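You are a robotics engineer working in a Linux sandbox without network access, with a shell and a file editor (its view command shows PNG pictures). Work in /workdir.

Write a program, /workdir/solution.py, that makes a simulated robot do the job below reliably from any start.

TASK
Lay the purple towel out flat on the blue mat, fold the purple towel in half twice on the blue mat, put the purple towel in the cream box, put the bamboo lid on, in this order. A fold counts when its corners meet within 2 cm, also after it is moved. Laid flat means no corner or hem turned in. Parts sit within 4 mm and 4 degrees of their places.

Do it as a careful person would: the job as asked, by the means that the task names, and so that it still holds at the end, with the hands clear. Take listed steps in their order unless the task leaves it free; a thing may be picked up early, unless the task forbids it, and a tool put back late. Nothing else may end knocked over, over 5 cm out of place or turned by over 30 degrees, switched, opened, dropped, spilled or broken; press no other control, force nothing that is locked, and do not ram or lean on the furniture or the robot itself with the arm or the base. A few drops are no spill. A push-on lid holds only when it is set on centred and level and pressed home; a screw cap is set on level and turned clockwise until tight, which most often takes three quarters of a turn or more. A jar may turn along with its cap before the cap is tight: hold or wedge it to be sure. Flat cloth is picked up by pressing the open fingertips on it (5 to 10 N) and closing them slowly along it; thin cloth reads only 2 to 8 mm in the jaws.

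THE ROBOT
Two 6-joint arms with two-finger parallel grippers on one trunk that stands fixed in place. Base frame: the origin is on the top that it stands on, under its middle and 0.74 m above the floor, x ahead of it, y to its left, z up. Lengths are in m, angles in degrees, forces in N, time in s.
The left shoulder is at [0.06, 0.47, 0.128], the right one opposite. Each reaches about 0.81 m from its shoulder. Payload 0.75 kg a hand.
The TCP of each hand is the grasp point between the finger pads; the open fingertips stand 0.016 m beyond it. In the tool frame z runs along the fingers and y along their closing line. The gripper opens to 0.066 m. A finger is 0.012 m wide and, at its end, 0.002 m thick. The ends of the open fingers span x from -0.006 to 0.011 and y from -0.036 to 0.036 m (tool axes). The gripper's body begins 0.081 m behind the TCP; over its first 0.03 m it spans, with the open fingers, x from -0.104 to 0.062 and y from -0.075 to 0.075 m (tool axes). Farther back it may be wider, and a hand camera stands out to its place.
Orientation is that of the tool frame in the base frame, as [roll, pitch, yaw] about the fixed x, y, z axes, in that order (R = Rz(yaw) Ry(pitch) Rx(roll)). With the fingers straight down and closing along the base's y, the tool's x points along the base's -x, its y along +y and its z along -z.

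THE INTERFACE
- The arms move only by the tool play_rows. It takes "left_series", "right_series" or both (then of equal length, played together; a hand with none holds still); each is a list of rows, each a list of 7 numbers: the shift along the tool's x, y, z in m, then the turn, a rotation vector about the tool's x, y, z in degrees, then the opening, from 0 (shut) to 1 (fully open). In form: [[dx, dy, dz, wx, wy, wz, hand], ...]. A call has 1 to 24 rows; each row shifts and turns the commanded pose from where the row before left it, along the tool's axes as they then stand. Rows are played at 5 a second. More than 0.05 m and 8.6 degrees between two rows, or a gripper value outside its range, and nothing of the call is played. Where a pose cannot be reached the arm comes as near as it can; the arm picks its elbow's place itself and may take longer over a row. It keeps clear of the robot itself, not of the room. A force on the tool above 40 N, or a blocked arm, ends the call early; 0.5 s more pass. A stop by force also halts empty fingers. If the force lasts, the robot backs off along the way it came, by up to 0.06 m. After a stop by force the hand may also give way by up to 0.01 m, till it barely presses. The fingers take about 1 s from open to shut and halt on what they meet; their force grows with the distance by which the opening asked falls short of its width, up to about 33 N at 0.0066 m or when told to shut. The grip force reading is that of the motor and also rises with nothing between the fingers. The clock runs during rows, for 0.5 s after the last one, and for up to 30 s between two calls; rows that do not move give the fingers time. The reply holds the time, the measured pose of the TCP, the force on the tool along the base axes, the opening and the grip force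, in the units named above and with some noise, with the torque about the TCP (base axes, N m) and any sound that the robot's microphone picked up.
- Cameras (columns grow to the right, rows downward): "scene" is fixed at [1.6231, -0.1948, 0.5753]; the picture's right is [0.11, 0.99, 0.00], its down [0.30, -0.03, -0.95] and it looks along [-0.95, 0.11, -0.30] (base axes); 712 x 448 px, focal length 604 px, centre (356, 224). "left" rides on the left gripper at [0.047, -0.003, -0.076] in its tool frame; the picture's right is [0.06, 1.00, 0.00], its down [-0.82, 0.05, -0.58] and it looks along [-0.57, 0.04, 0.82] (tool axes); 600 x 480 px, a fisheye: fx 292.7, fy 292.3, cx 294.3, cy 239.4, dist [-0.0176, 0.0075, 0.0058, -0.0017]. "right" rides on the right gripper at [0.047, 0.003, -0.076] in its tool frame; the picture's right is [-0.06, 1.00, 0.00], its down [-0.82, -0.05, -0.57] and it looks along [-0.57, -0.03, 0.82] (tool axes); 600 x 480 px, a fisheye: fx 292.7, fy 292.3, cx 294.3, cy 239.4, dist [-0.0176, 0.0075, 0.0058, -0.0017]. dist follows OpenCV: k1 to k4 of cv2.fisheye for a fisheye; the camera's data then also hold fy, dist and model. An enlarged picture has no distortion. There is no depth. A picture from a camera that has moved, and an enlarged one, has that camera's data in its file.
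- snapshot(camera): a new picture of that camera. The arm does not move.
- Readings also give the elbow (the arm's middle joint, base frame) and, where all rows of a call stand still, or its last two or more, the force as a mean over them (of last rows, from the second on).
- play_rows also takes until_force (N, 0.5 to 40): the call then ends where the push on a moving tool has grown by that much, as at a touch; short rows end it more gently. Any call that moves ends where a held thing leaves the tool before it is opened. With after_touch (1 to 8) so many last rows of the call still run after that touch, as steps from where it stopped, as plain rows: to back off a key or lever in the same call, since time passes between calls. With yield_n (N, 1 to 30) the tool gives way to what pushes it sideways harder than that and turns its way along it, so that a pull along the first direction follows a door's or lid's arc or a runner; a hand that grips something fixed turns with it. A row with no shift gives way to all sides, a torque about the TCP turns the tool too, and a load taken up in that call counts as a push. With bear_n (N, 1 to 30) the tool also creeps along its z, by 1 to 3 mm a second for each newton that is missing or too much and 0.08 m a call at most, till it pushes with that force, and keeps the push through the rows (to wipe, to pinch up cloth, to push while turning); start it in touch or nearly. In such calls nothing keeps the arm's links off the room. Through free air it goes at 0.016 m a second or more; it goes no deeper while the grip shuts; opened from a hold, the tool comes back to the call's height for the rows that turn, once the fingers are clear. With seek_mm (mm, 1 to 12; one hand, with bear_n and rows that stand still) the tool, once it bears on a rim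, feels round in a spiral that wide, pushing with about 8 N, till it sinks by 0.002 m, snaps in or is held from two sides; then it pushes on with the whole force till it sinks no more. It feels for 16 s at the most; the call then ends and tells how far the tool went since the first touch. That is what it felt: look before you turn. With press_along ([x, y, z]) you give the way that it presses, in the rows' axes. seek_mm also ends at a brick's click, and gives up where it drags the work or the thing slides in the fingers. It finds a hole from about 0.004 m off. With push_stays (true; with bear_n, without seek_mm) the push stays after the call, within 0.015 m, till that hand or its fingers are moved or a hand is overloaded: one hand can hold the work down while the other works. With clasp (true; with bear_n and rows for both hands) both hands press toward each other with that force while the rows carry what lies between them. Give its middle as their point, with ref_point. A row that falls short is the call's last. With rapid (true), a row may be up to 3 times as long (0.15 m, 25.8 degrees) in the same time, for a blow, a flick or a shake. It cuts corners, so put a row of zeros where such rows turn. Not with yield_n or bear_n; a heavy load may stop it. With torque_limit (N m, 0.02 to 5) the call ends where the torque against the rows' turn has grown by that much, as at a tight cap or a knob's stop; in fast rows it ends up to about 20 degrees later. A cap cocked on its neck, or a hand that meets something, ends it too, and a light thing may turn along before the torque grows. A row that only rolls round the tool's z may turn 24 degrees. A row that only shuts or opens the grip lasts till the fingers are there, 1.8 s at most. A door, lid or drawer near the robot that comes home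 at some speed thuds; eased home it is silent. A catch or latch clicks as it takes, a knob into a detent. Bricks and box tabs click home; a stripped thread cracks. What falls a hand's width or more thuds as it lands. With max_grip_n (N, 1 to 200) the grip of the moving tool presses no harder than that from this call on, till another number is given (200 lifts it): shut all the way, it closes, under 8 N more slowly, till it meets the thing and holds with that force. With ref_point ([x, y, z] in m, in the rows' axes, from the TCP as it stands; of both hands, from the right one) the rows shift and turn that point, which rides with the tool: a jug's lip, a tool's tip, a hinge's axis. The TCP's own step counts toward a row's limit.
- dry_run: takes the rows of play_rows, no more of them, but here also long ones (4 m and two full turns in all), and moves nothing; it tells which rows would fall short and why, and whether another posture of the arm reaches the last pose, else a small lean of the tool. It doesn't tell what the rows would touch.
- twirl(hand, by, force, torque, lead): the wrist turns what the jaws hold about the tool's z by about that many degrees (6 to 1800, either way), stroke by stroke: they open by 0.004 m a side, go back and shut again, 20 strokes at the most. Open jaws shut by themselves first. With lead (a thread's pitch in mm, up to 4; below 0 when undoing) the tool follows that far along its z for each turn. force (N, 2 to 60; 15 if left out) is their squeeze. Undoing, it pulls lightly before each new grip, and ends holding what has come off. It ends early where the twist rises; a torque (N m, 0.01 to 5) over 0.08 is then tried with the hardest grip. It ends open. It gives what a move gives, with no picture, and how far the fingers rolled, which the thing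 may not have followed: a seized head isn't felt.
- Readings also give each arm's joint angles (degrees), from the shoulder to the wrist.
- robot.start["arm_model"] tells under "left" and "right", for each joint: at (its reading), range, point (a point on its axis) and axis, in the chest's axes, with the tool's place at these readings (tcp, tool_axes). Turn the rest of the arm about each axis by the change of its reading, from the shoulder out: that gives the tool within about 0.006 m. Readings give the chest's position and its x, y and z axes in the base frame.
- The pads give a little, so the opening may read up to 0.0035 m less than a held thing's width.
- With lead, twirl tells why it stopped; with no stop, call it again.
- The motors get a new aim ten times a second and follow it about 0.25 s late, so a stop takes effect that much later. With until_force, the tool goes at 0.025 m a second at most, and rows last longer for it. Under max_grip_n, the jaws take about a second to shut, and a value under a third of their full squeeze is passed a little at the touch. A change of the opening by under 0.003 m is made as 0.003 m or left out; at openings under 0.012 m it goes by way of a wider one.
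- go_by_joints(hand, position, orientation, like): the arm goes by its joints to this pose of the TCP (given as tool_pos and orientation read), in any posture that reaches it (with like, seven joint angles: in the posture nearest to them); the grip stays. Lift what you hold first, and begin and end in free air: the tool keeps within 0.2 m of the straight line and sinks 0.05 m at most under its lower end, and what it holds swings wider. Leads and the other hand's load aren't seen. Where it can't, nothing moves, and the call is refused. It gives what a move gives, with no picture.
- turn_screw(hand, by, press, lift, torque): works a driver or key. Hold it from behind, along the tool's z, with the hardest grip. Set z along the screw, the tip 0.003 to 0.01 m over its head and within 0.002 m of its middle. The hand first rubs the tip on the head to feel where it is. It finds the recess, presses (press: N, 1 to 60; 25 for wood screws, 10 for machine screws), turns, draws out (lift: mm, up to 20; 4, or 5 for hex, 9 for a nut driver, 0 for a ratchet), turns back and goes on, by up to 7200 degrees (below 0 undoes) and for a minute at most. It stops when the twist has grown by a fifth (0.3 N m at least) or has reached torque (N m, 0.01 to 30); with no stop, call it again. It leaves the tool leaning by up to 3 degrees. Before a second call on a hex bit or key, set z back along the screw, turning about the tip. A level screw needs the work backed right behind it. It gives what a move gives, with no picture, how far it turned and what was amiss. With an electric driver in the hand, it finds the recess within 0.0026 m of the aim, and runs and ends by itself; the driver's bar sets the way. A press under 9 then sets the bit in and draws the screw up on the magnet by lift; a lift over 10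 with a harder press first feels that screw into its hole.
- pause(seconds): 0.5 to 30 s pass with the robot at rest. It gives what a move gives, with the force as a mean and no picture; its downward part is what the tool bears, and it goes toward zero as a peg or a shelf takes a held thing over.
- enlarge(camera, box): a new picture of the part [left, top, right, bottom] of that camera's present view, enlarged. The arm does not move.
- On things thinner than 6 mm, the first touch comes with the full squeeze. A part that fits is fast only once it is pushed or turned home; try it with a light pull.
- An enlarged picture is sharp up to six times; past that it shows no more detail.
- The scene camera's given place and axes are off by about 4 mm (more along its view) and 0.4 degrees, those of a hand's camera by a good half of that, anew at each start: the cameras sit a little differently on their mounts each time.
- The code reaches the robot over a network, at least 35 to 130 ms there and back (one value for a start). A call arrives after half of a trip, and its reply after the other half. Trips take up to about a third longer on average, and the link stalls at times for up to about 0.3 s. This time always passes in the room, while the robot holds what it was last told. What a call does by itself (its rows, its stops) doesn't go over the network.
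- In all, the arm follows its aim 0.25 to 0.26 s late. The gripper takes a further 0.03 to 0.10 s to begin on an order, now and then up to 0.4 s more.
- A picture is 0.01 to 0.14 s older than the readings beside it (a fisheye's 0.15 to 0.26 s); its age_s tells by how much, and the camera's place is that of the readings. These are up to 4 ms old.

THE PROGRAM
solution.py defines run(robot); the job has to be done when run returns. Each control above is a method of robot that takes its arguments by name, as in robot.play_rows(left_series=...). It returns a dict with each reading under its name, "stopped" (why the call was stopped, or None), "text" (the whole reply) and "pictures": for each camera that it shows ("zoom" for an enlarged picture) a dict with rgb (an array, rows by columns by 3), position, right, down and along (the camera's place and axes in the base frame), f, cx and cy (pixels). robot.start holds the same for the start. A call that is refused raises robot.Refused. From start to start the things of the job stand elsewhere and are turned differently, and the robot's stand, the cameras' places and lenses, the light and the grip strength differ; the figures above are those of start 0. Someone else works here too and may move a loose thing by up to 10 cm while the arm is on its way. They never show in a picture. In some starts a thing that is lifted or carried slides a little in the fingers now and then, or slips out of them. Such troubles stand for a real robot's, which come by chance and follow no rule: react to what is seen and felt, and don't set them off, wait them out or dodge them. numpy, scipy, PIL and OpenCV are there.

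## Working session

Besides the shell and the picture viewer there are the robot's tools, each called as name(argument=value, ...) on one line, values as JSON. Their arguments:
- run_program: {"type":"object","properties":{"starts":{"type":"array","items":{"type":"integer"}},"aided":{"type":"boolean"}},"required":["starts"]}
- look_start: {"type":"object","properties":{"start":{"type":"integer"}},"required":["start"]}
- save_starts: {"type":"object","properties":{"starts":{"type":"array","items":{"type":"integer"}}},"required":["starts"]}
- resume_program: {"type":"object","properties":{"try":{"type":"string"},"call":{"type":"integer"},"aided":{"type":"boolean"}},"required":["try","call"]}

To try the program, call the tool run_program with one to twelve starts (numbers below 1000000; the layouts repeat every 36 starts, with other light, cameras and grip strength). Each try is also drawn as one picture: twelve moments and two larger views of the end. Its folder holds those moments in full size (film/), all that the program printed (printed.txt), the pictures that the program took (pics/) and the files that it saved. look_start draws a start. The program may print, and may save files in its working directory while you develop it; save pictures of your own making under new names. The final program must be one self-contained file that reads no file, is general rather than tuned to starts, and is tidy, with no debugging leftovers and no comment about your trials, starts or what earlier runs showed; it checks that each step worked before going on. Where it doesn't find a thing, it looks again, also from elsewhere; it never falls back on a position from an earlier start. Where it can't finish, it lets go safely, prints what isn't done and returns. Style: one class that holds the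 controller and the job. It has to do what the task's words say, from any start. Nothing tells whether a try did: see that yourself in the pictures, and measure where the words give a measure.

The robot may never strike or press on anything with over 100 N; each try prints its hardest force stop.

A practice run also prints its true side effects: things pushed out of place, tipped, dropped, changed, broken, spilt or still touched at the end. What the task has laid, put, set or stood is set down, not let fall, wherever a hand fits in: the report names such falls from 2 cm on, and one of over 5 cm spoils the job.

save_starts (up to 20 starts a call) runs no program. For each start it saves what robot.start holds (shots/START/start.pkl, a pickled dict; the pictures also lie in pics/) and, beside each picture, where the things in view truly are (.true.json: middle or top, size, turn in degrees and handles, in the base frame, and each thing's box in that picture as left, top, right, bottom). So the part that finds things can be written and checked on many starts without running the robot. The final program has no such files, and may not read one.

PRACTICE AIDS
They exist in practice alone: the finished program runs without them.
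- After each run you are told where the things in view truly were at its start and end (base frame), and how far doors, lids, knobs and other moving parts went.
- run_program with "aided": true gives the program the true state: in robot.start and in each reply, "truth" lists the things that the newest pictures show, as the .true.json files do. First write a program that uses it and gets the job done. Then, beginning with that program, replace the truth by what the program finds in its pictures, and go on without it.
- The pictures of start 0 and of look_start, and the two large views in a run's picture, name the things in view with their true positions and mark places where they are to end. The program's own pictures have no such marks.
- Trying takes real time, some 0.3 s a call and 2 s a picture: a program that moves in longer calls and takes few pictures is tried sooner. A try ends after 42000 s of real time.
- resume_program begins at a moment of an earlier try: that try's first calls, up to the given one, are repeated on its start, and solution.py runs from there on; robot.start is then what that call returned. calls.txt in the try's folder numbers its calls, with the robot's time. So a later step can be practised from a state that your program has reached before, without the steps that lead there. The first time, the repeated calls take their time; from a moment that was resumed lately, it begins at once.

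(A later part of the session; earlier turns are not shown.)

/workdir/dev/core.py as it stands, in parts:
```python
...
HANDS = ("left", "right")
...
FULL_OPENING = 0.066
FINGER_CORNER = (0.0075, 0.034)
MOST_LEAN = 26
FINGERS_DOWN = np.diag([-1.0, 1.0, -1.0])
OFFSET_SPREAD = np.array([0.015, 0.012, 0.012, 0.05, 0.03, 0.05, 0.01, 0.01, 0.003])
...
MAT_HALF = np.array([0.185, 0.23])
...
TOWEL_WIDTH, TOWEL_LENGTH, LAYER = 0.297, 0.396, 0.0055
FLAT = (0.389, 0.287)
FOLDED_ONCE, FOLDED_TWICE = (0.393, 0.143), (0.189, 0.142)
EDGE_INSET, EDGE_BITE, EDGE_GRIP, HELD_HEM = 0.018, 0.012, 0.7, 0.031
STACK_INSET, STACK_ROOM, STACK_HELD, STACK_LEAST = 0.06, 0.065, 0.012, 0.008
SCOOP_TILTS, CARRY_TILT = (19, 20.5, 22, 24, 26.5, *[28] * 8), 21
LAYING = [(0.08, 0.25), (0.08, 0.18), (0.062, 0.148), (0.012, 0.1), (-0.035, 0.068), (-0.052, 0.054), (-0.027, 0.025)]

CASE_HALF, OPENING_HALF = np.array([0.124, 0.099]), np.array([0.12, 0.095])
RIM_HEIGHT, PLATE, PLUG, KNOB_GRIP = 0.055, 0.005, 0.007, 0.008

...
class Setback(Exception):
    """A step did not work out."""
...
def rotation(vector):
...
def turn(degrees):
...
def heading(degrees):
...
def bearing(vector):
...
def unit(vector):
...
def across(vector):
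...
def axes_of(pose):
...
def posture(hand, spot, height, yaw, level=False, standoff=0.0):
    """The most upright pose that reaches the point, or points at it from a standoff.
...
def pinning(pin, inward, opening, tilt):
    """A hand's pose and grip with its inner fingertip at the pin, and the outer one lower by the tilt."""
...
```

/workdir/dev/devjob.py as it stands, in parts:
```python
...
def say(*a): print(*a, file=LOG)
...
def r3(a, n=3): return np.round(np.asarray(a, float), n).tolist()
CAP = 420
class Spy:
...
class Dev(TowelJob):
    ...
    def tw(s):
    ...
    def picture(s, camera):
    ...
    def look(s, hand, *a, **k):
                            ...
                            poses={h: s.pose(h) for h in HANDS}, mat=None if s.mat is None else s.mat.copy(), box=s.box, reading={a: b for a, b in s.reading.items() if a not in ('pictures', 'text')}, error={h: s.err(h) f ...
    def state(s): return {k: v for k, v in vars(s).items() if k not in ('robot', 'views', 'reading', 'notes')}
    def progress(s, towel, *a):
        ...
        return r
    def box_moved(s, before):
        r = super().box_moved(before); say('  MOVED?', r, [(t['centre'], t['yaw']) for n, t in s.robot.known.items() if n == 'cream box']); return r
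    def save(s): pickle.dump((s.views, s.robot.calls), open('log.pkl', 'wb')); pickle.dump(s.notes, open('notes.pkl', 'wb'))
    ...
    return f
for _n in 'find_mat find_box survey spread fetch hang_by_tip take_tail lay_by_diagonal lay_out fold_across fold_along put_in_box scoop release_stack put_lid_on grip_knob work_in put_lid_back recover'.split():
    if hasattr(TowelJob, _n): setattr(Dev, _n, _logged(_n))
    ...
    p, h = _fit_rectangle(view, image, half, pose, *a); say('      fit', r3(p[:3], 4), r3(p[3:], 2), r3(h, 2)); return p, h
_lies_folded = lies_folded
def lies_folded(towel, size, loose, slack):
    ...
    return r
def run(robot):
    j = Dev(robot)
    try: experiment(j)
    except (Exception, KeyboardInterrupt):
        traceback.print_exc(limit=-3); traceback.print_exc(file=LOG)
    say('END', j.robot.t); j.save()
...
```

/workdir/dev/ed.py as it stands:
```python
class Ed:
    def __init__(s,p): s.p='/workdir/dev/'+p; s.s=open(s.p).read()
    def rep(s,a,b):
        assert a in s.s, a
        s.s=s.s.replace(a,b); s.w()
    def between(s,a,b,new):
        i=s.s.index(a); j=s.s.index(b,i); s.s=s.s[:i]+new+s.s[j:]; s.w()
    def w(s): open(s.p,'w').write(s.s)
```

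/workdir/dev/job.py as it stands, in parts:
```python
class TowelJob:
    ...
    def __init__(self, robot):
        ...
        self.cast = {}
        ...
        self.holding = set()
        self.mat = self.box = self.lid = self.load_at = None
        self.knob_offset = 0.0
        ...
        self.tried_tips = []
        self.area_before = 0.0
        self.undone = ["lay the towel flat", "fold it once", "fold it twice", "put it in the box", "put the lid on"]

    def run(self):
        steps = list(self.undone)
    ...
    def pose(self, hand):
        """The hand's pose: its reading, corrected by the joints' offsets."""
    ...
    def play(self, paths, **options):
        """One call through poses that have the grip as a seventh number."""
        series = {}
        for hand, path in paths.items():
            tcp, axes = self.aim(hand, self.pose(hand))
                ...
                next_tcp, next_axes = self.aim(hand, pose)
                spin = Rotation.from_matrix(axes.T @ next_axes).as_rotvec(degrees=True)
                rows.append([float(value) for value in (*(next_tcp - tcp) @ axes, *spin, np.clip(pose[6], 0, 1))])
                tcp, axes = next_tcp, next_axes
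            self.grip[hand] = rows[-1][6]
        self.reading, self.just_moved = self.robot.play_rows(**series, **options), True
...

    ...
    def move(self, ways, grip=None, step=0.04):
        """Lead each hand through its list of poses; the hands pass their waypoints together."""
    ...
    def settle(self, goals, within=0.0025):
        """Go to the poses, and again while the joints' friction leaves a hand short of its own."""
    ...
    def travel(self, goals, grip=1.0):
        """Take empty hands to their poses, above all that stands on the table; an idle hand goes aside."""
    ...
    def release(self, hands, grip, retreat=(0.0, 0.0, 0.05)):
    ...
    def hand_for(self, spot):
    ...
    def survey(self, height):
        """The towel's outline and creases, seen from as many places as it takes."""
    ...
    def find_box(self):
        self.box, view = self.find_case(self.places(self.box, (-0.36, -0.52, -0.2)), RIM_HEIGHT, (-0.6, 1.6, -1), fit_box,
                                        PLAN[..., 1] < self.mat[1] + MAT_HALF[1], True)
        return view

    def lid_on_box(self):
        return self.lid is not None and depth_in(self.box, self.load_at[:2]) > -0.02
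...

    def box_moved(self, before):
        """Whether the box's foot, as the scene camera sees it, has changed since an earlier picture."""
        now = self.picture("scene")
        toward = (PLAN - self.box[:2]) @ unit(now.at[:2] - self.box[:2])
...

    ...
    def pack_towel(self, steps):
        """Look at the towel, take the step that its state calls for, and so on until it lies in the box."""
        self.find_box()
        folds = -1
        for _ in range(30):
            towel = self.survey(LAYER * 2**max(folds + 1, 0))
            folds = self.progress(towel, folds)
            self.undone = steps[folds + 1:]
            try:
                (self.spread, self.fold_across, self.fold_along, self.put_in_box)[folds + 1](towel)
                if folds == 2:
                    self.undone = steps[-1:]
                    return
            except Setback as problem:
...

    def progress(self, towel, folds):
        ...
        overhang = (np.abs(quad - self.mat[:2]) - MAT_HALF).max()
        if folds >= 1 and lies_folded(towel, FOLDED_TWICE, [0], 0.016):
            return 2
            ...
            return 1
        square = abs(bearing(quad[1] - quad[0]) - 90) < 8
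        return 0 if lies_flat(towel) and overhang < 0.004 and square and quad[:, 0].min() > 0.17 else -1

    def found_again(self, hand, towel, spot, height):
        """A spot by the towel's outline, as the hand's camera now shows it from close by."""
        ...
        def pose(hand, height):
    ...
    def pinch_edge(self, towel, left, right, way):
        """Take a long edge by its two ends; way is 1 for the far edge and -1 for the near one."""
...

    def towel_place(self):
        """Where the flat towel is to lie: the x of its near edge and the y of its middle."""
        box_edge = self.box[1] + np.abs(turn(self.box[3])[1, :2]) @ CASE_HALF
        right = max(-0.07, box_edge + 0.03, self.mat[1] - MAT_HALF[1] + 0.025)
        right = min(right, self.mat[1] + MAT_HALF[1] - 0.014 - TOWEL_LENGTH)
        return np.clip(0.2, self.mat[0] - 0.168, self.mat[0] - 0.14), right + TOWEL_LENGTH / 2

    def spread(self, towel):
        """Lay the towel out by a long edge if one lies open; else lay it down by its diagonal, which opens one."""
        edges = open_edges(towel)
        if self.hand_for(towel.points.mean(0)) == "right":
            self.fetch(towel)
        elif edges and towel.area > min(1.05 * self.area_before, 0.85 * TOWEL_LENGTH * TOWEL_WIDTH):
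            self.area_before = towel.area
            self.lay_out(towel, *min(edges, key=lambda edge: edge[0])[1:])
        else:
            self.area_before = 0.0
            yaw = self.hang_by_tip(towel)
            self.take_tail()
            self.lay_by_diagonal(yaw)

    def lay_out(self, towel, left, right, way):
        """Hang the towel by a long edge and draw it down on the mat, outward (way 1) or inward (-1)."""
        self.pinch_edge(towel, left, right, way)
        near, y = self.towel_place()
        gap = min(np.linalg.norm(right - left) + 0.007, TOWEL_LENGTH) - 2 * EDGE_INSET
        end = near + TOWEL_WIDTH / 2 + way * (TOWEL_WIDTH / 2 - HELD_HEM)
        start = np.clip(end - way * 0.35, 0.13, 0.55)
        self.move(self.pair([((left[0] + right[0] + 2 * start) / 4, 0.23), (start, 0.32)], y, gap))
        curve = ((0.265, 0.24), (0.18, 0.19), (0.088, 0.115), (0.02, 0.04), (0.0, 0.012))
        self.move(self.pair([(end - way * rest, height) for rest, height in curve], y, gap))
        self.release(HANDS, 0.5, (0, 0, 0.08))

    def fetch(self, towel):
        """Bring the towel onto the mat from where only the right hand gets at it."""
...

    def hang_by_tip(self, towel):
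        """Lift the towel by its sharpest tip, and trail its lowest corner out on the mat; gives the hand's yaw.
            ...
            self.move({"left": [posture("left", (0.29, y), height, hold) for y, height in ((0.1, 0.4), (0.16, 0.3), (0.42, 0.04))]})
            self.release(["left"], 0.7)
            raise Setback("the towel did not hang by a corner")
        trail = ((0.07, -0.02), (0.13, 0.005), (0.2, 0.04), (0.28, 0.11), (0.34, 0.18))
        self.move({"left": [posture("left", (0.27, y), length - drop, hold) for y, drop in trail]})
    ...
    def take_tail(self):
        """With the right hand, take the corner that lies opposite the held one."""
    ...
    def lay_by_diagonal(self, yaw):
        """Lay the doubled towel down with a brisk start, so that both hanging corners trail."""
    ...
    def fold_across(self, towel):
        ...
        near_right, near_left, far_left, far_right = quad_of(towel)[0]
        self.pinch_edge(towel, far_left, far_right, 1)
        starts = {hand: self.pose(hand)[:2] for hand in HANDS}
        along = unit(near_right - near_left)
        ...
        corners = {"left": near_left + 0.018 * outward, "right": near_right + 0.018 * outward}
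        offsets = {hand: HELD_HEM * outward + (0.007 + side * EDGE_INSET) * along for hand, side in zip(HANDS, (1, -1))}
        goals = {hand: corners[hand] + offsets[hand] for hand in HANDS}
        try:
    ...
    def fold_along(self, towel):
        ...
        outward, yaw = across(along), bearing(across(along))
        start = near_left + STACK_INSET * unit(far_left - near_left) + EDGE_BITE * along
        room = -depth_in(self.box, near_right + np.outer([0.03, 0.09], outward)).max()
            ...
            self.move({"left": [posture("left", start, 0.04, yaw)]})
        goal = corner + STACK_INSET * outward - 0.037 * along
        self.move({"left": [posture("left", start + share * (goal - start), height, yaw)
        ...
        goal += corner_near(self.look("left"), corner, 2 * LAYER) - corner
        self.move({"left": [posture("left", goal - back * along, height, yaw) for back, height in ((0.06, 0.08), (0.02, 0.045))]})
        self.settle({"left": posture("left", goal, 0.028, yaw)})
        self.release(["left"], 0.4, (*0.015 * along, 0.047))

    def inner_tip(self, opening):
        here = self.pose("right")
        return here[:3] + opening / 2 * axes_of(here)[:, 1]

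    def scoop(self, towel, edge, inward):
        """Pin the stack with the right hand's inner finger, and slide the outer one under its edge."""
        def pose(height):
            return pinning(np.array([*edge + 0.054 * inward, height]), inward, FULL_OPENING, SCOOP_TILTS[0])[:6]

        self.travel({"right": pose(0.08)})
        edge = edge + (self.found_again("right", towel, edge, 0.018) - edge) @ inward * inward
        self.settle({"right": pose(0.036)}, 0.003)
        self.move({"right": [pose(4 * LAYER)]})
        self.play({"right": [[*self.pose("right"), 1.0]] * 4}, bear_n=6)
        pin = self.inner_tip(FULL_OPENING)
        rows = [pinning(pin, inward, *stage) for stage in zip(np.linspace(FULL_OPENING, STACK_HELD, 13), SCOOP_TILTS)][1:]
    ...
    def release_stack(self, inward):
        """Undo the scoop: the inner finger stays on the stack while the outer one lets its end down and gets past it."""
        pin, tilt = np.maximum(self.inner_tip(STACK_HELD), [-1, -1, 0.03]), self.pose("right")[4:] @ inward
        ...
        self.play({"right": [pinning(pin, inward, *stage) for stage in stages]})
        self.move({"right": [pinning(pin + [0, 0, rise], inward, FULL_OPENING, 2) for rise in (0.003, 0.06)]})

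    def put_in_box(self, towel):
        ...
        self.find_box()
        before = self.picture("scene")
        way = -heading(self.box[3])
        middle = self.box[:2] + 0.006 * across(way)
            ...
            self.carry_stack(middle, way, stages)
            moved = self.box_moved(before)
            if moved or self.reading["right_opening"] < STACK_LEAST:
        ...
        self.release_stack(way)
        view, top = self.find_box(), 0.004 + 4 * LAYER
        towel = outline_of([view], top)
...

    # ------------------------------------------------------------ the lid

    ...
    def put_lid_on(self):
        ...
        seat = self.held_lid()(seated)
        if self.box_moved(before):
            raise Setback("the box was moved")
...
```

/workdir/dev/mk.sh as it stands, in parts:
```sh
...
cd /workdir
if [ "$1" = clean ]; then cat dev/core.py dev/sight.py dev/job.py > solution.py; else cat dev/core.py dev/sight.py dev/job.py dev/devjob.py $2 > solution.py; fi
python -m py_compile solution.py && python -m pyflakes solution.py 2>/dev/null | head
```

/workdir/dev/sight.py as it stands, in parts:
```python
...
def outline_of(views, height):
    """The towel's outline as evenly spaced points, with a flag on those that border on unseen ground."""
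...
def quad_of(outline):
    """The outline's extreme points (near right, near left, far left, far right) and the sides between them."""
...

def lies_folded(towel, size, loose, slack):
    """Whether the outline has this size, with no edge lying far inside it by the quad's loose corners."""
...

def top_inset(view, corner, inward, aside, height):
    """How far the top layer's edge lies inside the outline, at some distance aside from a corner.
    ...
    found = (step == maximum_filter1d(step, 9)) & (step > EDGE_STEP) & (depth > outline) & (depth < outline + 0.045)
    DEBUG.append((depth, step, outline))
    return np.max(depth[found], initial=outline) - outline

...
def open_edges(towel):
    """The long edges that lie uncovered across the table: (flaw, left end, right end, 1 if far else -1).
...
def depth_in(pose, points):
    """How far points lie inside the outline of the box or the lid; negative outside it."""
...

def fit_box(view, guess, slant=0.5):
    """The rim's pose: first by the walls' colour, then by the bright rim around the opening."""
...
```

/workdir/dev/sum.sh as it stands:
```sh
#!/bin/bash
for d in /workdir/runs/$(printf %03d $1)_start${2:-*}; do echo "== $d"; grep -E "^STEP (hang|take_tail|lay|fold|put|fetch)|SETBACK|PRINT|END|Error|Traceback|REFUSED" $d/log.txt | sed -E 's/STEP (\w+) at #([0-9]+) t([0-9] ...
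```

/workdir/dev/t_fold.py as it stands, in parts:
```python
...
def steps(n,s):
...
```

```bash
cd /workdir/dev; cp job.py job_v6.py; cp core.py core_v6.py; cp sight.py sight_v6.py; cat > e1.py <<'EOF'
from ed import Ed
c=Ed('core.py')
c.rep('MOST_LEAN = 26\n','MOST_LEAN = 20\nLONGEST_ROW = np.array([0.049, 8.5])\n')
c.rep('FOLDED_ONCE, FOLDED_TWICE = (0.393, 0.143), (0.189, 0.142)\n','FOLDED_ONCE, FOLDED_TWICE = (0.393, 0.143), (0.189, 0.142)\nEVEN_FOLDS, MOST_GAP, EDGE_STEP = (0.1415, 0.1835), 0.0185, 0.012\n')
c.rep('STACK_INSET, STACK_ROOM,','FOLD_INSET, STACK_INSET = 0.05, 0.06\nSTACK_ROOM,')
c.rep('STACK_LEAST = 0.06, 0.065','STACK_LEAST = 0.065')
c.rep('(-0.035, 0.068), (-0.052, 0.054), (-0.027, 0.025)]','(-0.03, 0.068), (-0.042, 0.054), (-0.033, 0.025)]')
s=Ed('sight.py')
s.rep('    DEBUG.append((depth, step, outline))\n','')
s.between('def lies_folded(','def top_inset','''def has_size(towel, size, slack):
    return (np.abs(quad_of(towel)[1] - size * 2) < slack).all() and towel.area > 0.9 * size[0] * size[1]


''')
j=Ed('job.py')
j.rep('''        series = {}
        for hand, path in paths.items():''','''        series, longest = {}, LONGEST_ROW * (3 if options.get("rapid") else 1)
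        for hand, path in paths.items():''')
j.between('                spin = Rotation.from_matrix(axes.T @ next_axes)','            self.grip[hand] = rows','''                row = np.array([(next_tcp - tcp) @ axes, Rotation.from_matrix(axes.T @ next_axes).as_rotvec(degrees=True)])
                row *= (longest / np.maximum(np.linalg.norm(row, axis=1), longest))[:, None]
                rows.append([*row.ravel().tolist(), float(np.clip(pose[6], 0, 1))])
                tcp, axes = tcp + axes @ row[0], axes @ rotation(np.radians(row[1]))
''')
j.rep('self.mat = self.box = self.lid = self.load_at = None','self.mat = self.box = self.box_seen = self.lid = self.load_at = None')
j.rep('''        self.area_before = 0.0
        self.undone''','''        self.area_before = 0.0
        self.layered = False
        self.overreach = [0.0, 0.0]
        self.undone''')
j.rep('''MAT_HALF[1], True)
        return view
''','''MAT_HALF[1], True)
        self.box_seen = self.picture("scene")
        return view
''')
j.rep('''    def box_moved(self, before):
        """Whether the box's foot, as the scene camera sees it, has changed since an earlier picture."""
        now = self.picture("scene")''','''    def box_moved(self):
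        """Whether the box's foot, as the scene camera sees it, has changed since the box was found."""
        before, now = self.box_seen, self.picture("scene")''')
j.rep('''        self.find_box()
        folds = -1
        for _ in range(30):
            towel = self.survey(LAYER * 2**max(folds + 1, 0))
            folds = self.progress(towel, folds)
            self.undone = steps[folds + 1:]
            try:
                (self.spread''','''        folds = -1
        for _ in range(50):
            try:
                if self.box is None or self.box_moved():
                    self.find_box()
                    self.make_room()
                towel = self.survey(LAYER * 2**max(folds + 1, 0))
                folds = self.progress(towel, folds)
                self.undone = steps[folds + 1:]
                (self.spread''')
j.between('        if folds >= 1 and lies_folded','        square = abs','''        if folds >= 1 and has_size(towel, FOLDED_TWICE, 0.016):
            return 2 if self.corners_meet(towel, {"right": 0}, 2) else -1
        if folds >= 0 and has_size(towel, FOLDED_ONCE, 0.012) and overhang < 0.06:
            return 1 if self.corners_meet(towel, {"left": 1, "right": 0}, 1) else -1
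''')
j.rep('''    def found_again(self''','''    def corners_meet(self, towel, indices, folds):
        """Look at the layers from just outside the quad's loose corners (an index for each hand).

        A top layer that falls short shows its edge; one that reaches too far makes the folded towel longer."""
        quad, top, frames = quad_of(towel)[0], LAYER * 2**folds, {}
        for hand, index in indices.items():
            frames[hand] = (quad[index], *sorted(quad[[index - 1, index - 3]] - quad[index], key=np.linalg.norm))
        self.travel({hand: posture(hand, corner + 0.032 * unit(short) - 0.015 * unit(long), 0.095 + top, bearing(short))
                     for hand, (corner, short, long) in frames.items()})
        for hand, (corner, short, long) in frames.items():
            view = self.look(hand)
            insets = [top_inset(view, corner, unit(way), aside * unit(other), top)
                      for way, other, aside in ((short, long, 0.04), (long, short, 0.022))]
            hidden = 2 * (np.linalg.norm((short, long)[folds - 1]) - EVEN_FOLDS[folds - 1]) - insets[folds - 1]
            if np.hypot(*insets) > MOST_GAP or hidden > 1.3 * MOST_GAP:
                self.overreach[folds - 1] += np.clip(0.6 * (insets[folds - 1] - hidden), -0.01, 0.01)
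                return False
        return True

    def found_again(self''')
j.between('    def towel_place(self):','    def lay_out(','''    def towel_place(self):
        """Where the flat towel is to lie: the x of its near edge and the y of its middle."""
        right = max(-0.07, left_wall(self.box)[:, 1].max() + BOX_GAP, self.mat[1] - MAT_HALF[1] + 0.025)
        return np.clip(0.2, self.mat[0] - 0.168, self.mat[0] - 0.14), min(right + TOWEL_LENGTH / 2, self.mat[1] + LEEWAY)

    def make_room(self):
        """Nudge the box aside if it stands where the flat towel has to lie."""
        wall = left_wall(self.box)
        excess = np.clip(wall[:, 1] + BOX_GAP - (self.towel_place()[1] - TOWEL_LENGTH / 2), 0, 0.04)
        if excess.max() > 0.01:
            spot, out = np.average(wall, axis=0, weights=excess + 0.4 * excess.sum()), across(heading(self.box[3]))
            start, end = (posture("right", spot + away * out, 0.035, self.box[3])
                          for away in (0.02, -(excess.mean() + excess.max()) / 2))
            self.travel({"right": start}, 0)
            self.move({"right": [end, start]}, step=0.008)
            self.travel({}, 0)
            self.find_box()

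    def spread(self, towel):
        """Lay the towel out by a long edge if one lies open; else lay it down by its diagonal, which opens one."""
        edges = open_edges(towel)
        if self.hand_for(towel.points.mean(0)) == "right" or self.layered and towel.area < 0.07:
            self.shake_out(towel)
        elif edges and towel.area > min(1.05 * self.area_before, 0.85 * TOWEL_LENGTH * TOWEL_WIDTH):
            self.area_before = towel.area
            self.lay_out(towel, *min(edges, key=lambda edge: edge[0])[1:])
        else:
            self.area_before = 0.0
            yaw = self.hang_by_tip(towel)
            self.take_tail()
            self.lay_by_diagonal(yaw)

''')
c.rep('RIM_HEIGHT, PLATE','BOX_GAP, LEEWAY = 0.032, 0.018\nRIM_HEIGHT, PLATE')
s.rep('def fit_box(','''def left_wall(box):
    return box[:2] + CASE_HALF * [[1, 1], [-1, 1]] @ turn(box[3])[:2, :2].T


def fit_box(''')
j.between('    def fetch(self','    def hang_by_tip','''    def shake_out(self, towel):
        """Lift the towel by its top layer, so that any folds fall open, and trail it down on the mat."""
        middle, yaw = towel.points.mean(0), 0.0
        hand, boxed = "left" if middle[1] > 0.2 else "right", depth_in(self.box, middle) > -0.05
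        spots = np.linspace(towel.points[(towel.points @ [1 if boxed else -1, -1]).argmax()], middle, 12)
        depths = [cv2.pointPolygonTest(towel.points.astype(np.float32), spot.tolist(), True) for spot in spots]
        spot = spots[np.minimum(depths, 0.045).argmax()]
        if boxed:
            yaw, room = self.box[3], CASE_HALF - [0.06, 0.06]
            spot = self.box[:2] + turn(yaw)[:2, :2] @ np.clip((spot - self.box[:2]) @ turn(yaw)[:2, :2], -room, room)
        self.layered, self.area_before = False, 0.0
        self.travel({hand: posture(hand, spot, 0.075, yaw)}, EDGE_GRIP)
        self.play({hand: [[*self.pose(hand), row] for row in [EDGE_GRIP] * 23 + [0]]}, bear_n=5)
        self.holding.add(hand)
        y = self.mat[1] + (0.05 if hand == "left" else -0.06)
        trail = ((0.3, 0.49), (0.44, 0.42), (0.42, 0.3), (0.3, 0.15), (0.19, 0.04))
        self.move({hand: [posture(hand, spot, 0.42, yaw), *(posture(hand, (x, y), height, yaw) for x, height in trail)]}, grip=0)
        self.release([hand], EDGE_GRIP)

''')
j.rep('''            self.release(["left"], 0.7)
            raise Setback("the towel did not hang''','''            self.release(["left"], 0.7)
            self.layered = True
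            raise Setback("the towel did not hang''')
j.rep('''        offsets = {hand: HELD_HEM * outward + (0.007 + side * EDGE_INSET) * along for hand, side in zip(HANDS, (1, -1))}
''','''        offsets = {hand: (hem - self.overreach[0]) * outward + (0.009 + side * EDGE_INSET) * along
                   for hand, side, hem in zip(HANDS, (1, -1), (HELD_HEM, HELD_HEM - 0.006))}
''')
j.rep('''        self.pinch_edge(towel, far_left, far_right, 1)
''','''        self.layered = True
        self.pinch_edge(towel, far_left, far_right, 1)
''')
j.rep('start = near_left + STACK_INSET * unit','start = near_left + FOLD_INSET * unit')
j.rep('goal = corner + STACK_INSET * outward - 0.037 * along','goal = corner + FOLD_INSET * outward + (self.overreach[1] - 0.032) * along')
j.between('        self.move({"left": [posture("left", goal - back','    def scoop(','''        self.move({"left": [posture("left", goal - back * along, height, yaw)
                            for back, height in ((0.04, 0.1), (0.015, 0.075), (0.004, 0.05))]})
        self.settle({"left": posture("left", goal, 0.026, yaw)})
        self.let_down("left", -along, 0.006, (0.04, -10))
        self.move({"left": [self.pose("left") + [*ahead * along, rise, 0, 0, 0] for ahead, rise in ((0, 0.012), (0.015, 0.05))]})

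    def inner_tip(self, hand, opening):
        here = self.pose(hand)
        return here[:3] + opening / 2 * axes_of(here)[:, 1]

    def let_down(self, hand, inward, held, end, lowest=0.0):
        """Open to an end (opening, tilt): the inner finger stays on the cloth while the outer one lets its edge down."""
        pin = np.maximum(self.inner_tip(hand, held), [-1, -1, lowest])
        stages = np.linspace((held, self.pose(hand)[4:] @ inward), end, 10)[1:]
        self.holding.clear()
        self.play({hand: [pinning(pin, inward, *stage) for stage in stages]})
        return pin

''')
j.rep('pin = self.inner_tip(FULL_OPENING)','pin = self.inner_tip("right", FULL_OPENING)')
j.between('''        """Undo the scoop''','        self.move({"right": [pinning(pin + [0, 0, rise]','''        pin = self.let_down("right", inward, STACK_HELD, (FULL_OPENING, 9), 0.03)
''')
j.rep('''        self.find_box()
        before = self.picture("scene")
        way =''','''        self.find_box()
        way =''')
j.rep('moved = self.box_moved(before)','moved = self.box_moved()')
j.between('        view, top = self.find_box()','    # ------------------------------------------------------------ the lid','''        towel = outline_of([self.find_box()], 0.004 + 4 * LAYER)
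        if towel is None or depth_in(self.box, towel.points).min() < -0.002:
            raise Setback("the towel does not lie inside the box")
        if not (has_size(towel, FOLDED_TWICE[::-1], 0.02) and self.corners_meet(towel, {"right": 3}, 2)):
            raise Setback("the folds came apart in the box")

''')
j.rep('''        before = self.picture("scene")
        self.lid =''','''        self.lid =''')
j.rep('if self.box_moved(before):','if self.box_moved():')
d=Ed('devjob.py')
d.rep('''    def box_moved(s, before):
        r = super().box_moved(before)''','''    def corners_meet(s, towel, indices, folds):
        r = super().corners_meet(towel, indices, folds); say('  MEET', r, folds, 'sides', r3(quad_of(towel)[1]), s.overreach, s.tw()); return r
    def box_moved(s):
        r = super().box_moved()''')
d.between('_lies_folded = ','def run(robot)','''_top_inset = top_inset
def top_inset(*a):
    r = _top_inset(*a); say('  INSET', round(r * 1000, 1)); return r
''')
d.rep('spread fetch hang','make_room spread shake_out hang')
d.rep("if k not in ('robot', 'views', 'reading', 'notes')}","if k not in ('robot', 'views', 'reading', 'notes', 'box_seen')}")
d.rep('CAP = 420','CAP = 520')
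EOF
python e1.py; sed -i 's/|fetch)/|shake|make_room)/' sum.sh; ./mk.sh dev; grep -n "creases" job.py sight.py
```

```text
job.py:225:        """The towel's outline and creases, seen from as many places as it takes."""
job.py:240:                towel.creases = max((creases_of(view, height) for view in views), key=len)
sight.py:120:def creases_of(view, height):
sight.py:136:    return (len(corners) == 4 and cKDTree(corners).query(quad)[0].max() < 0.01 and len(towel.creases) < 60
sight.py:184:    outline, creases = cKDTree(towel.points), cKDTree(towel.creases)
sight.py:189:        by_outline, by_hem = outline.query(line)[0], creases.query(line)[0]
```

run_program(starts=[15,35,10,34], aided=true)

```text
start 15: the program ran to its end; ended at 521 s after 436 calls; force stops 26, the hardest at 40 N; side effects: none; picture: runs/051_start15/film.png
truly, at the start (base frame, m): purple towel middle [0.318, 0.472, 0.026], its own corners [[0.321, 0.391, 0.003], [0.42, 0.501, 0.01], [0.205, 0.516, 0.003], [0.35, 0.383, 0.045]], 23% lying open; blue mat top [0.385, 0.105, 0.0], turned 90.0 degrees; cream box middle [0.316, -0.211, 0.028], turned 66.0 degrees; bamboo lid middle [0.333, -0.477, 0.017], turned 93.0 degrees
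truly, at the end (base frame, m): purple towel middle [0.504, 0.143, 0.014], its own corners [[0.455, -0.008, 0.003], [0.462, 0.321, 0.003], [0.504, 0.323, 0.003], [0.484, -0.038, 0.005]], 34% lying open; blue mat top [0.385, 0.105, 0.0], turned 90.0 degrees; cream box top [0.306, -0.245, 0.005], turned 71.0 degrees; cream box middle [0.306, -0.245, 0.028], turned 71.0 degrees; bamboo lid middle [0.333, -0.48, 0.017], turned 92.0 degrees
4 (right hand): the arm was blocked; the commanded pose is now the measured one.
Trying again: stopped in row 4 (right hand): the arm was blocked; the commanded pose is now the measured one.
While clearing the hands: stopped in row 3 (right hand): the arm was blocked; the commanded pose is now the measured one.
Trying again: stopped in row 2 (right hand): the force on the tool passed its limit at 40 N (the readings are from after the stop); the commanded pose is now the measured one.
While clearing the hands: stopped in row 2 (right hand): the force on the tool passed its limit at 40 N (the readings are from after the stop); the commanded pose is now the measured one.
Trying again: stopped in row 3 (right hand): the arm was blocked; the commanded pose is now the measured one.
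While clearing the hands: stopped in row 1 (right hand): the force on the tool passed its limit at 40 N (the readings are from after the stop); the commanded pose is now the measured one.
Trying again: stopped in row 4 (right hand): the arm was blocked; the commanded pose is now the measured one.
While clearing the hands: stopped in row 2 (right hand): the force on the tool passed its limit at 40 N (the readings are from after the stop); the commanded pose is now the measured one.
Trying again: stopped in row 4 (right hand): the arm was blocked; the commanded pose is now the measured one.
Traceback (most recent call last):
  File "solution.py", line 740, in travel
    self.move(ways, grip)
    ~~~~~~~~~^^^^^^^^^^^^
  File "solution.py", line 710, in move
    self.play({hand: path[:24] for hand, path in paths.items()})
    ~~~~~~~~~^^^^^^^^^^^^^^^^^^^^^^^^^^^^^^^^^^^^^^^^^^^^^^^^^^^
  File "solution.py", line 686, in play
    raise Setback(stopped)
<run_path>.Setback: stopped in row 4 (right hand): the arm was blocked; the commanded pose is now the measured one

During handling of the above exception, another exception occurred:

Traceback (most recent call last):
  File "solution.py", line 710, in move
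    self.play({hand: path[:24] for hand, path in paths.items()})
    ~~~~~~~~~^^^^^^^^^^^^^^^^^^^^^^^^^^^^^^^^^^^^^^^^^^^^^^^^^^^
  File "solution.py", line 681, in play
    self.reading, self.just_moved = self.robot.play_rows(**series, **options), True
                                    ~~~~~~~~~~~~~~~~~~~~^^^^^^^^^^^^^^^^^^^^^
  File "solution.py", line 1348, in f
    if s.t > CAP: raise KeyboardInterrupt('cap')
                  ^^^^^^^^^^^^^^^^^^^^^^^^^^^^^^
KeyboardInterrupt: cap

start 35: the program ran to its end; ended at 314 s after 226 calls; force stops 0; side effects: none; picture: runs/051_start35/film.png
truly, at the start (base frame, m): purple towel middle [0.393, 0.457, 0.021], its own corners [[0.382, 0.384, 0.003], [0.502, 0.472, 0.012], [0.296, 0.535, 0.003], [0.391, 0.349, 0.025]], 28% lying open; blue mat top [0.385, 0.155, 0.0], turned 90.0 degrees; cream box top [0.385, -0.168, 0.005], turned 113.0 degrees; cream box middle [0.385, -0.168, 0.028], turned 113.0 degrees; bamboo lid middle [0.384, -0.441, 0.017], turned 89.0 degrees
truly, at the end (base frame, m): purple towel middle [0.406, -0.194, 0.017], its own corners [[0.526, -0.213, 0.014], [0.523, -0.213, 0.02], [0.514, -0.233, 0.023], [0.517, -0.225, 0.009]], 26% lying open; blue mat top [0.385, 0.155, 0.0], turned 90.0 degrees; cream box middle [0.401, -0.188, 0.028], turned 111.0 degrees; bamboo lid middle [0.402, -0.186, 0.065], turned 111.0 degrees
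The job is done.

start 10: the program ran to its end; ended at 267 s after 192 calls; force stops 0; side effects: none; picture: runs/051_start10/film.png
truly, at the start (base frame, m): purple towel middle [0.308, 0.438, 0.022], its own corners [[0.32, 0.36, 0.003], [0.42, 0.476, 0.012], [0.198, 0.51, 0.003], [0.344, 0.369, 0.051]], 30% lying open; blue mat top [0.335, 0.105, 0.0], turned 90.0 degrees; cream box top [0.286, -0.207, 0.005], turned 109.0 degrees; cream box middle [0.286, -0.207, 0.028], turned 109.0 degrees; bamboo lid middle [0.302, -0.488, 0.017], turned 92.0 degrees
truly, at the end (base frame, m): purple towel middle [0.312, -0.229, 0.017], its own corners [[0.422, -0.268, 0.013], [0.426, -0.269, 0.019], [0.422, -0.276, 0.027], [0.416, -0.273, 0.008]], 26% lying open; blue mat top [0.335, 0.105, 0.0], turned 90.0 degrees; cream box top [0.306, -0.226, 0.005], turned 106.0 degrees; cream box middle [0.306, -0.226, 0.028], turned 106.0 degrees; bamboo lid middle [0.307, -0.225, 0.065], turned 106.0 degrees
The job is done.

start 34: the program ran to its end; ended at 279 s after 208 calls; force stops 0; side effects: none; picture: runs/051_start34/film.png
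truly, at the start (base frame, m): purple towel middle [0.394, 0.401, 0.022], its own corners [[0.395, 0.325, 0.003], [0.51, 0.427, 0.013], [0.294, 0.478, 0.003], [0.413, 0.322, 0.05]], 30% lying open; blue mat top [0.385, 0.055, 0.0], turned 90.0 degrees; cream box top [0.39, -0.293, 0.005], turned 85.0 degrees; cream box middle [0.39, -0.293, 0.028], turned 85.0 degrees; bamboo lid middle [0.351, -0.538, 0.017], turned 88.0 degrees; mirror pan middle [0.319, 0.25, -0.172], turned 90.0 degrees; lamp cover board middle [0.245, 0.25, -0.187], turned 90.0 degrees
truly, at the end (base frame, m): purple towel middle [0.385, -0.295, 0.017], its own corners [[0.483, -0.361, 0.012], [0.484, -0.369, 0.016], [0.47, -0.372, 0.026], [0.476, -0.357, 0.008]], 26% lying open; blue mat top [0.385, 0.055, 0.0], turned 90.0 degrees; cream box top [0.396, -0.291, 0.005], turned 85.0 degrees; cream box middle [0.396, -0.291, 0.028], turned 85.0 degrees; bamboo lid middle [0.397, -0.291, 0.065], turned 85.0 degrees; lamp tube board middle [0.245, -0.36, -0.183], turned 90.0 degrees
The job is done.
```

```bash
cd /workdir/dev; ./sum.sh 51 | cut -c1-1500; grep -E "INSET|MEET|INBOX" ../runs/051_start{10,34,35}/log.txt | cut -c9-260
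```

```text
== /workdir/runs/051_start10
make_room#12 hang_by_tip#26 take_tail#37 lay_by_diagonal#47 lay_out#59 fold_across#78 fold_along#107 put_in_box#134 put_lid_on#165 PRINT The job is done. END 267.0 
== /workdir/runs/051_start15
make_room#12 hang_by_tip#38 take_tail#49 lay_by_diagonal#59 lay_out#71 lay_out#90 lay_out#109 fold_across#131 fold_along#161 shake_out#186 hang_by_tip#201 take_tail#214 lay_by_diagonal#226 lay_out#238 SETBACK in lay_out: stopped in row 6 (right hand): the force on the tool passed its limit at 40 N (the reading SETBACK in spread: stopped in row 6 (right hand): the force on the tool passed its limit at 40 N (the readings PRINT Trying again: stopped in row 6 (right hand): the force on the tool passed its limit at 40 N (the reading PRINT While clearing the hands: stopped in row 3 (right hand): the arm was blocked; the commanded pose is now  PRINT While clearing the hands: stopped in row 1 (right hand): the arm was blocked; the commanded pose is now  SETBACK in survey: stopped in row 4 (right hand): the arm was blocked; the commanded pose is now the measured  PRINT Trying again: stopped in row 4 (right hand): the arm was blocked; the commanded pose is now the measured PRINT While clearing the hands: stopped in row 2 (right hand): the force on the tool passed its limit at 40 N  SETBACK in survey: stopped in row 10 (right hand): the arm was blocked; the commanded pose is now the measured PRINT Trying again: stopped in row 10 (right hand): the arm was blocked; the commanded pose is now the measure PRINT While clearing the hands: stopped in row 3 (right hand): the arm was blocked; the commanded pose is now  SETBACK in survey: stopped in row 2 (right hand): the arm was blocked; the com
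== /workdir/runs/051_start34
make_room#12 hang_by_tip#16 take_tail#27 lay_by_diagonal#38 lay_out#50 lay_out#71 fold_across#90 fold_along#120 put_in_box#148 put_lid_on#178 PRINT The job is done. END 278.5 
== /workdir/runs/051_start35
make_room#12 hang_by_tip#23 take_tail#36 lay_by_diagonal#48 lay_out#63 lay_out#84 fold_across#106 fold_along#135 put_in_box#162 put_lid_on#194 PRINT The job is done. END 313.5 
051_start10/log.txt:  INSET 8.5
051_start10/log.txt:  INSET 11.5
051_start10/log.txt:  INSET 8.5
051_start10/log.txt:  INSET 0.0
051_start10/log.txt:  MEET True 1 sides [0.396, 0.14, 0.391, 0.134] [0.0, 0.0] corners [[0.226, -0.097, 0.017], [0.221, 0.295, 0.016], [0.217, 0.308, 0.003], [0.221, -0.091, 0.003]] open 0.52
051_start10/log.txt:  INSET 0.5
051_start10/log.txt:  INSET 6.0
051_start10/log.txt:  MEET True 2 sides [0.195, 0.144, 0.188, 0.142] [0.0, 0.0] corners [[0.216, -0.044, 0.008], [0.214, -0.057, 0.014], [0.213, -0.052, 0.024], [0.214, -0.039, 0.003]] open 0.27
051_start10/log.txt:  INSET 0.0
051_start10/log.txt:  INSET 7.0
051_start10/log.txt:  MEET True 2 sides [0.149, 0.188, 0.149, 0.195] [0.0, 0.0] corners [[0.415, -0.273, 0.013], [0.42, -0.274, 0.019], [0.415, -0.281, 0.027], [0.41, -0.278, 0.008]] open 0.26
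051_start10/log.txt:  INBOX corners [[0.415, -0.273, 0.013], [0.42, -0.274, 0.019], [0.415, -0.281, 0.027], [0.41, -0.278, 0.008]] open 0.26
051_start34/log.txt:  INSET 3.0
051_start34/log.txt:  INSET 5.5
051_start34/log.txt:  INSET 0.0
051_start34/log.txt:  INSET 0.0
051_start34/log.txt:  MEET True 1 sides [0.394, 0.14, 0.39, 0.138] [0.0, 0.0] corners [[0.229, -0.131, 0.02], [0.245, 0.266, 0.017], [0.245, 0.271, 0.003], [0.227, -0.126, 0.009]] open 0.51
051_start34/log.txt:  INSET 0.0
051_start34/log.txt:  INSET 14.5
051_start34/log.txt:  MEET True 2 sides [0.198, 0.14, 0.187, 0.139] [0.0, 0.0] corners [[0.216, -0.095, 0.009], [0.217, -0.109, 0.015], [0.218, -0.096, 0.025], [0.219, -0.09, 0.003]] open 0.27
051_start34/log.txt:  INSET 0.0
051_start34/log.txt:  INSET 16.0
051_start34/log.txt:  MEET True 2 sides [0.144, 0.186, 0.137, 0.189] [0.0, 0.0] corners [[0.483, -0.363, 0.012], [0.483, -0.37, 0.016], [0.469, -0.373, 0.026], [0.476, -0.359, 0.008]] open 0.26
051_start34/log.txt:  INBOX corners [[0.483, -0.363, 0.012], [0.483, -0.37, 0.016], [0.469, -0.373, 0.026], [0.476, -0.359, 0.008]] open 0.26
051_start35/log.txt:  INSET 3.0
051_start35/log.txt:  INSET 10.0
051_start35/log.txt:  INSET 3.5
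051_start35/log.txt:  INSET 0.0
051_start35/log.txt:  MEET True 1 sides [0.396, 0.143, 0.391, 0.136] [0.0, 0.0] corners [[0.226, -0.044, 0.017], [0.235, 0.351, 0.015], [0.234, 0.362, 0.003], [0.224, -0.035, 0.005]] open 0.52
051_start35/log.txt:  INSET 0.0
051_start35/log.txt:  INSET 13.0
051_start35/log.txt:  MEET True 2 sides [0.192, 0.142, 0.185, 0.142] [0.0, 0.0] corners [[0.219, -0.02, 0.011], [0.224, -0.022, 0.016], [0.218, -0.009, 0.02], [0.218, -0.013, 0.004]] open 0.27
051_start35/log.txt:  INSET 0.0
051_start35/log.txt:  INSET 16.0
051_start35/log.txt:  MEET True 2 sides [0.145, 0.19, 0.147, 0.184] [0.0, 0.0] corners [[0.523, -0.214, 0.014], [0.521, -0.214, 0.02], [0.512, -0.234, 0.023], [0.515, -0.226, 0.009]] open 0.26
051_start35/log.txt:  INBOX corners [[0.523, -0.214, 0.014], [0.521, -0.214, 0.02], [0.512, -0.234, 0.023], [0.515, -0.226, 0.009]] open 0.26
```

```bash
cd /workdir/runs/051_start15; grep -n -m1 "stopped" log.txt; N=$(grep -n -m1 "stopped" log.txt | cut -d: -f1); sed -n "$((N-22)),$((N+22))p" log.txt | cut -c1-330
```

```text
277:    #250 t363.9 w29 n14 |l [0.5143, 0.2857, 0.2712] [173.1, 1.2, 88.4] F[-9.4, 1.2, -5.7] o0.0042 g30.8 |r [0.5043, -0.0663, 0.2115] [-169.0, 14.0, -90.0] F[15.5, 16.2, 14.5] o0.0054 g30.9 stopped in row 6 (right hand): the force on the tool passed its limit at 40 N (the reading
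    #231 t336.9 w10 n2 |l [0.435, 0.3645, 0.0979] [-178.2, 2.1, -96.5] F[-0.1, -0.2, -4.4] o0.0395 g0.1 |r [0.4448, -0.0615, 0.1206] [177.3, 0.7, -92.7] F[-12.3, -12.2, -2.9] o0.0402 g0.1 
    #233 scene v65
  MOVED? False [([0.306, -0.245, 0.028], 71.0)]
STEP survey at #233 t338.1 v66
    #234 scene v66
    #235 t342.9 w11 n16 |l [0.3722, 0.2772, 0.3423] [179.6, 3.9, -179.3] F[-7.0, 4.6, -7.4] o0.0654 g0.1 |r [0.3293, -0.061, 0.3085] [168.0, 3.9, 178.3] F[0.3, 0.6, -4.3] o0.0659 g0.0 
    #237 look left v67 True [-8.5 -2.6 -0.1] [-0.7  3.  -0. ] th [0.7, -0.4, 0.1, -2.3, 2.5, -0.1] [2.0, -5.0, -2.0] pose [ 0.364  0.274  0.326  0.707  0.924 -0.214] cpu 0.2
    #238 look right v68 True [-11.2   1.8  -0.2] [ 0.4 -3.6  1.4] th [0.7, 0.6, -0.4, -2.6, -2.4, -2.0] [-19.0, -5.0, 1.0] pose [ 0.32  -0.056  0.293  0.493  7.427 12.502] cpu 0.2
  PROGRESS (-1,) -> -1 quad [[0.43, -0.083], [0.318, 0.286], [0.455, 0.32], [0.453, -0.078]] sides [0.386, 0.141, 0.397, 0.024] area 0.0453 unseen 0 creases 30 flaws [3.0, 1.0, 0.3]
  TRUTH corners [[0.378, 0.015, 0.005], [0.444, 0.336, 0.003], [0.466, 0.329, 0.005], [0.444, -0.034, 0.002]] open 0.4
STEP spread at #238 t344.0 v69
STEP lay_out at #238 t344.0 v69
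    #239 t349.6 w15 n19 |l [0.3382, 0.2751, 0.0787] [176.7, 1.1, 105.9] F[1.2, -0.5, 3.2] o0.0466 g0.1 |r [0.4486, -0.063, 0.096] [178.4, 2.2, -74.4] F[1.2, 2.1, 2.3] o0.0461 g0.0 
    #241 look left v69 True [-6.8 -2.2 -0.2] [-0.3  2.9  2. ] th [0.7, -0.4, 0.1, -2.3, 2.5, -0.1] [2.0, -5.0, -2.0] pose [  0.331   0.273   0.062 -72.142   0.6    -0.419] cpu 0.1
    #242 look right v70 True [-11.3  -0.   -2.8] [-0.1 -3.5  2.5] th [0.7, 0.5, -0.4, -2.6, -2.4, -2.0] [-19.0, -5.0, 1.0] pose [  0.438  -0.063   0.076 108.032   1.291   1.585] cpu 0.2
    #243 t352.5 w6 n2 |l [0.3369, 0.2728, 0.0324] [177.4, 0.8, 105.4] F[1.0, -1.4, 3.1] o0.0466 g0.1 |r [0.4469, -0.0662, 0.038] [176.7, 0.9, -74.7] F[0.8, 1.6, 2.5] o0.0461 g0.1 
    #244 t353.3 w8 n1 |l [0.3351, 0.2743, 0.0304] [177.9, 0.2, 105.6] F[-0.8, 2.5, 0.9] o0.0466 g0.0 |r [0.4469, -0.0662, 0.0317] [176.2, 0.6, -74.7] F[-11.7, -10.9, -1.4] o0.0461 g0.1 
    #245 t354.1 w8 n1 |l [0.3359, 0.2744, 0.0307] [177.6, 0.2, 105.8] F[-2.3, 3.5, -0.7] o0.0466 g0.0 |r [0.4498, -0.0636, 0.036] [176.6, 0.9, -74.8] F[-11.5, -11.9, -0.9] o0.0461 g0.0 
    #246 t354.9 w8 n1 |l [0.3392, 0.269, 0.0255] [176.7, 1.0, 105.8] F[-0.3, 1.6, 1.8] o0.0466 g0.1 |r [0.4496, -0.0622, 0.0264] [177.0, 1.6, -75.0] F[4.5, 3.6, 2.4] o0.0461 g0.1 
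    #247 t357.9 w52 n5 |l [0.3435, 0.266, 0.0214] [176.0, 2.0, 105.7] F[0.7, 0.8, 7.3] o0.0046 g30.9 |r [0.4474, -0.0626, 0.0189] [177.0, 1.6, -74.9] F[3.3, 5.2, 7.8] o0.0058 g30.5 
    #248 t358.8 w20 n2 |l [0.3319, 0.2734, 0.049] [178.3, -0.7, 105.8] F[0.9, -2.8, -4.5] o0.0045 g31.8 |r [0.447, -0.0632, 0.0491] [175.7, 0.8, -74.6] F[-3.8, -1.5, -3.8] o0.0056 g30.9 
    #249 t362.0 w49 n11 |l [0.5528, 0.2924, 0.3474] [154.3, 6.9, 87.5] F[-13.0, 2.3, -11.0] o0.0043 g30.9 |r [0.5533, -0.0635, 0.3423] [-142.7, 30.6, -81.3] F[-1.3, 1.8, 2.8] o0.0054 g30.4 
    #250 t363.9 w29 n14 |l [0.5143, 0.2857, 0.2712] [173.1, 1.2, 88.4] F[-9.4, 1.2, -5.7] o0.0042 g30.8 |r [0.5043, -0.0663, 0.2115] [-169.0, 14.0, -90.0] F[15.5, 16.2, 14.5] o0.0054 g30.9 stopped in row 6 (right hand): the force on the tool passed its limit at 40 N (the reading
SETBACK in lay_out: stopped in row 6 (right hand): the force on the tool passed its limit at 40 N (the readings are from after the stop); the commanded pose is now the measured one
SETBACK in spread: stopped in row 6 (right hand): the force on the tool passed its limit at 40 N (the readings are from after the stop); the commanded pose is now the measured one
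PRINT Trying again: stopped in row 6 (right hand): the force on the tool passed its limit at 40 N (the readings are from after the stop); the commanded pose is now the measured one.
STEP recover at #250 t363.9 v71
    #251 t365.2 w20 n11 |l [0.5125, 0.2851, 0.2709] [173.6, 0.5, 88.3] F[-11.6, 1.6, -8.2] o0.0042 g31.0 |r [0.487, -0.0474, 0.1256] [-176.6, 7.6, -91.8] F[-5.2, -3.4, -0.4] o0.0054 g31.7 stopped in row 3 (right hand): the arm was blocked; the commanded pose is now the measured
PRINT While clearing the hands: stopped in row 3 (right hand): the arm was blocked; the commanded pose is now the measured one.
    #252 t365.9 w10 n14 |l [0.5125, 0.2831, 0.2719] [173.6, 0.6, 88.1] F[7.5, -1.2, 5.4] o0.0413 g2.2 |r [0.4827, -0.0535, 0.1101] [-179.0, 5.2, -92.1] F[-3.1, -3.4, -1.1] o0.0443 g2.0 stopped in row 1 (right hand): the arm was blocked; the commanded pose is now the measured
PRINT While clearing the hands: stopped in row 1 (right hand): the arm was blocked; the commanded pose is now the measured one.
    #254 scene v71
  MOVED? False [([0.306, -0.245, 0.028], 71.0)]
STEP survey at #254 t367.0 v72
    #255 scene v72
    #256 t369.1 w4 n14 |l [0.5067, 0.281, 0.2737] [174.2, 1.2, 95.4] F[-8.0, 2.4, -3.7] o0.0659 g0.2 |r [0.4632, -0.0672, 0.0752] [174.6, -2.5, -99.6] F[-10.7, -8.7, -0.6] o0.0659 g0.0 stopped in row 4 (right hand): the arm was blocked; the commanded pose is now the measured
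SETBACK in survey: stopped in row 4 (right hand): the arm was blocked; the commanded pose is now the measured one
PRINT Trying again: stopped in row 4 (right hand): the arm was blocked; the commanded pose is now the measured one.
STEP recover at #256 t369.1 v73
    #257 t369.9 w2 n14 |l [0.5061, 0.2815, 0.2742] [174.4, 1.1, 95.4] F[-10.7, 4.4, -6.5] o0.0659 g0.1 |r [0.4579, -0.0733, 0.055] [172.5, -5.6, -99.6] F[-0.9, -0.7, -2.7] o0.0659 g0.2 stopped in row 2 (right hand): the force on the tool passed its limit at 40 N (the reading
PRINT While clearing the hands: stopped in row 2 (right hand): the force on the tool passed its limit at 40 N (the readings are from after the stop); the commanded pose is now the measured one.
    #259 scene v73
  MOVED? False [([0.306, -0.245, 0.028], 71.0)]
STEP survey at #259 t370.9 v74
    #260 scene v74
```

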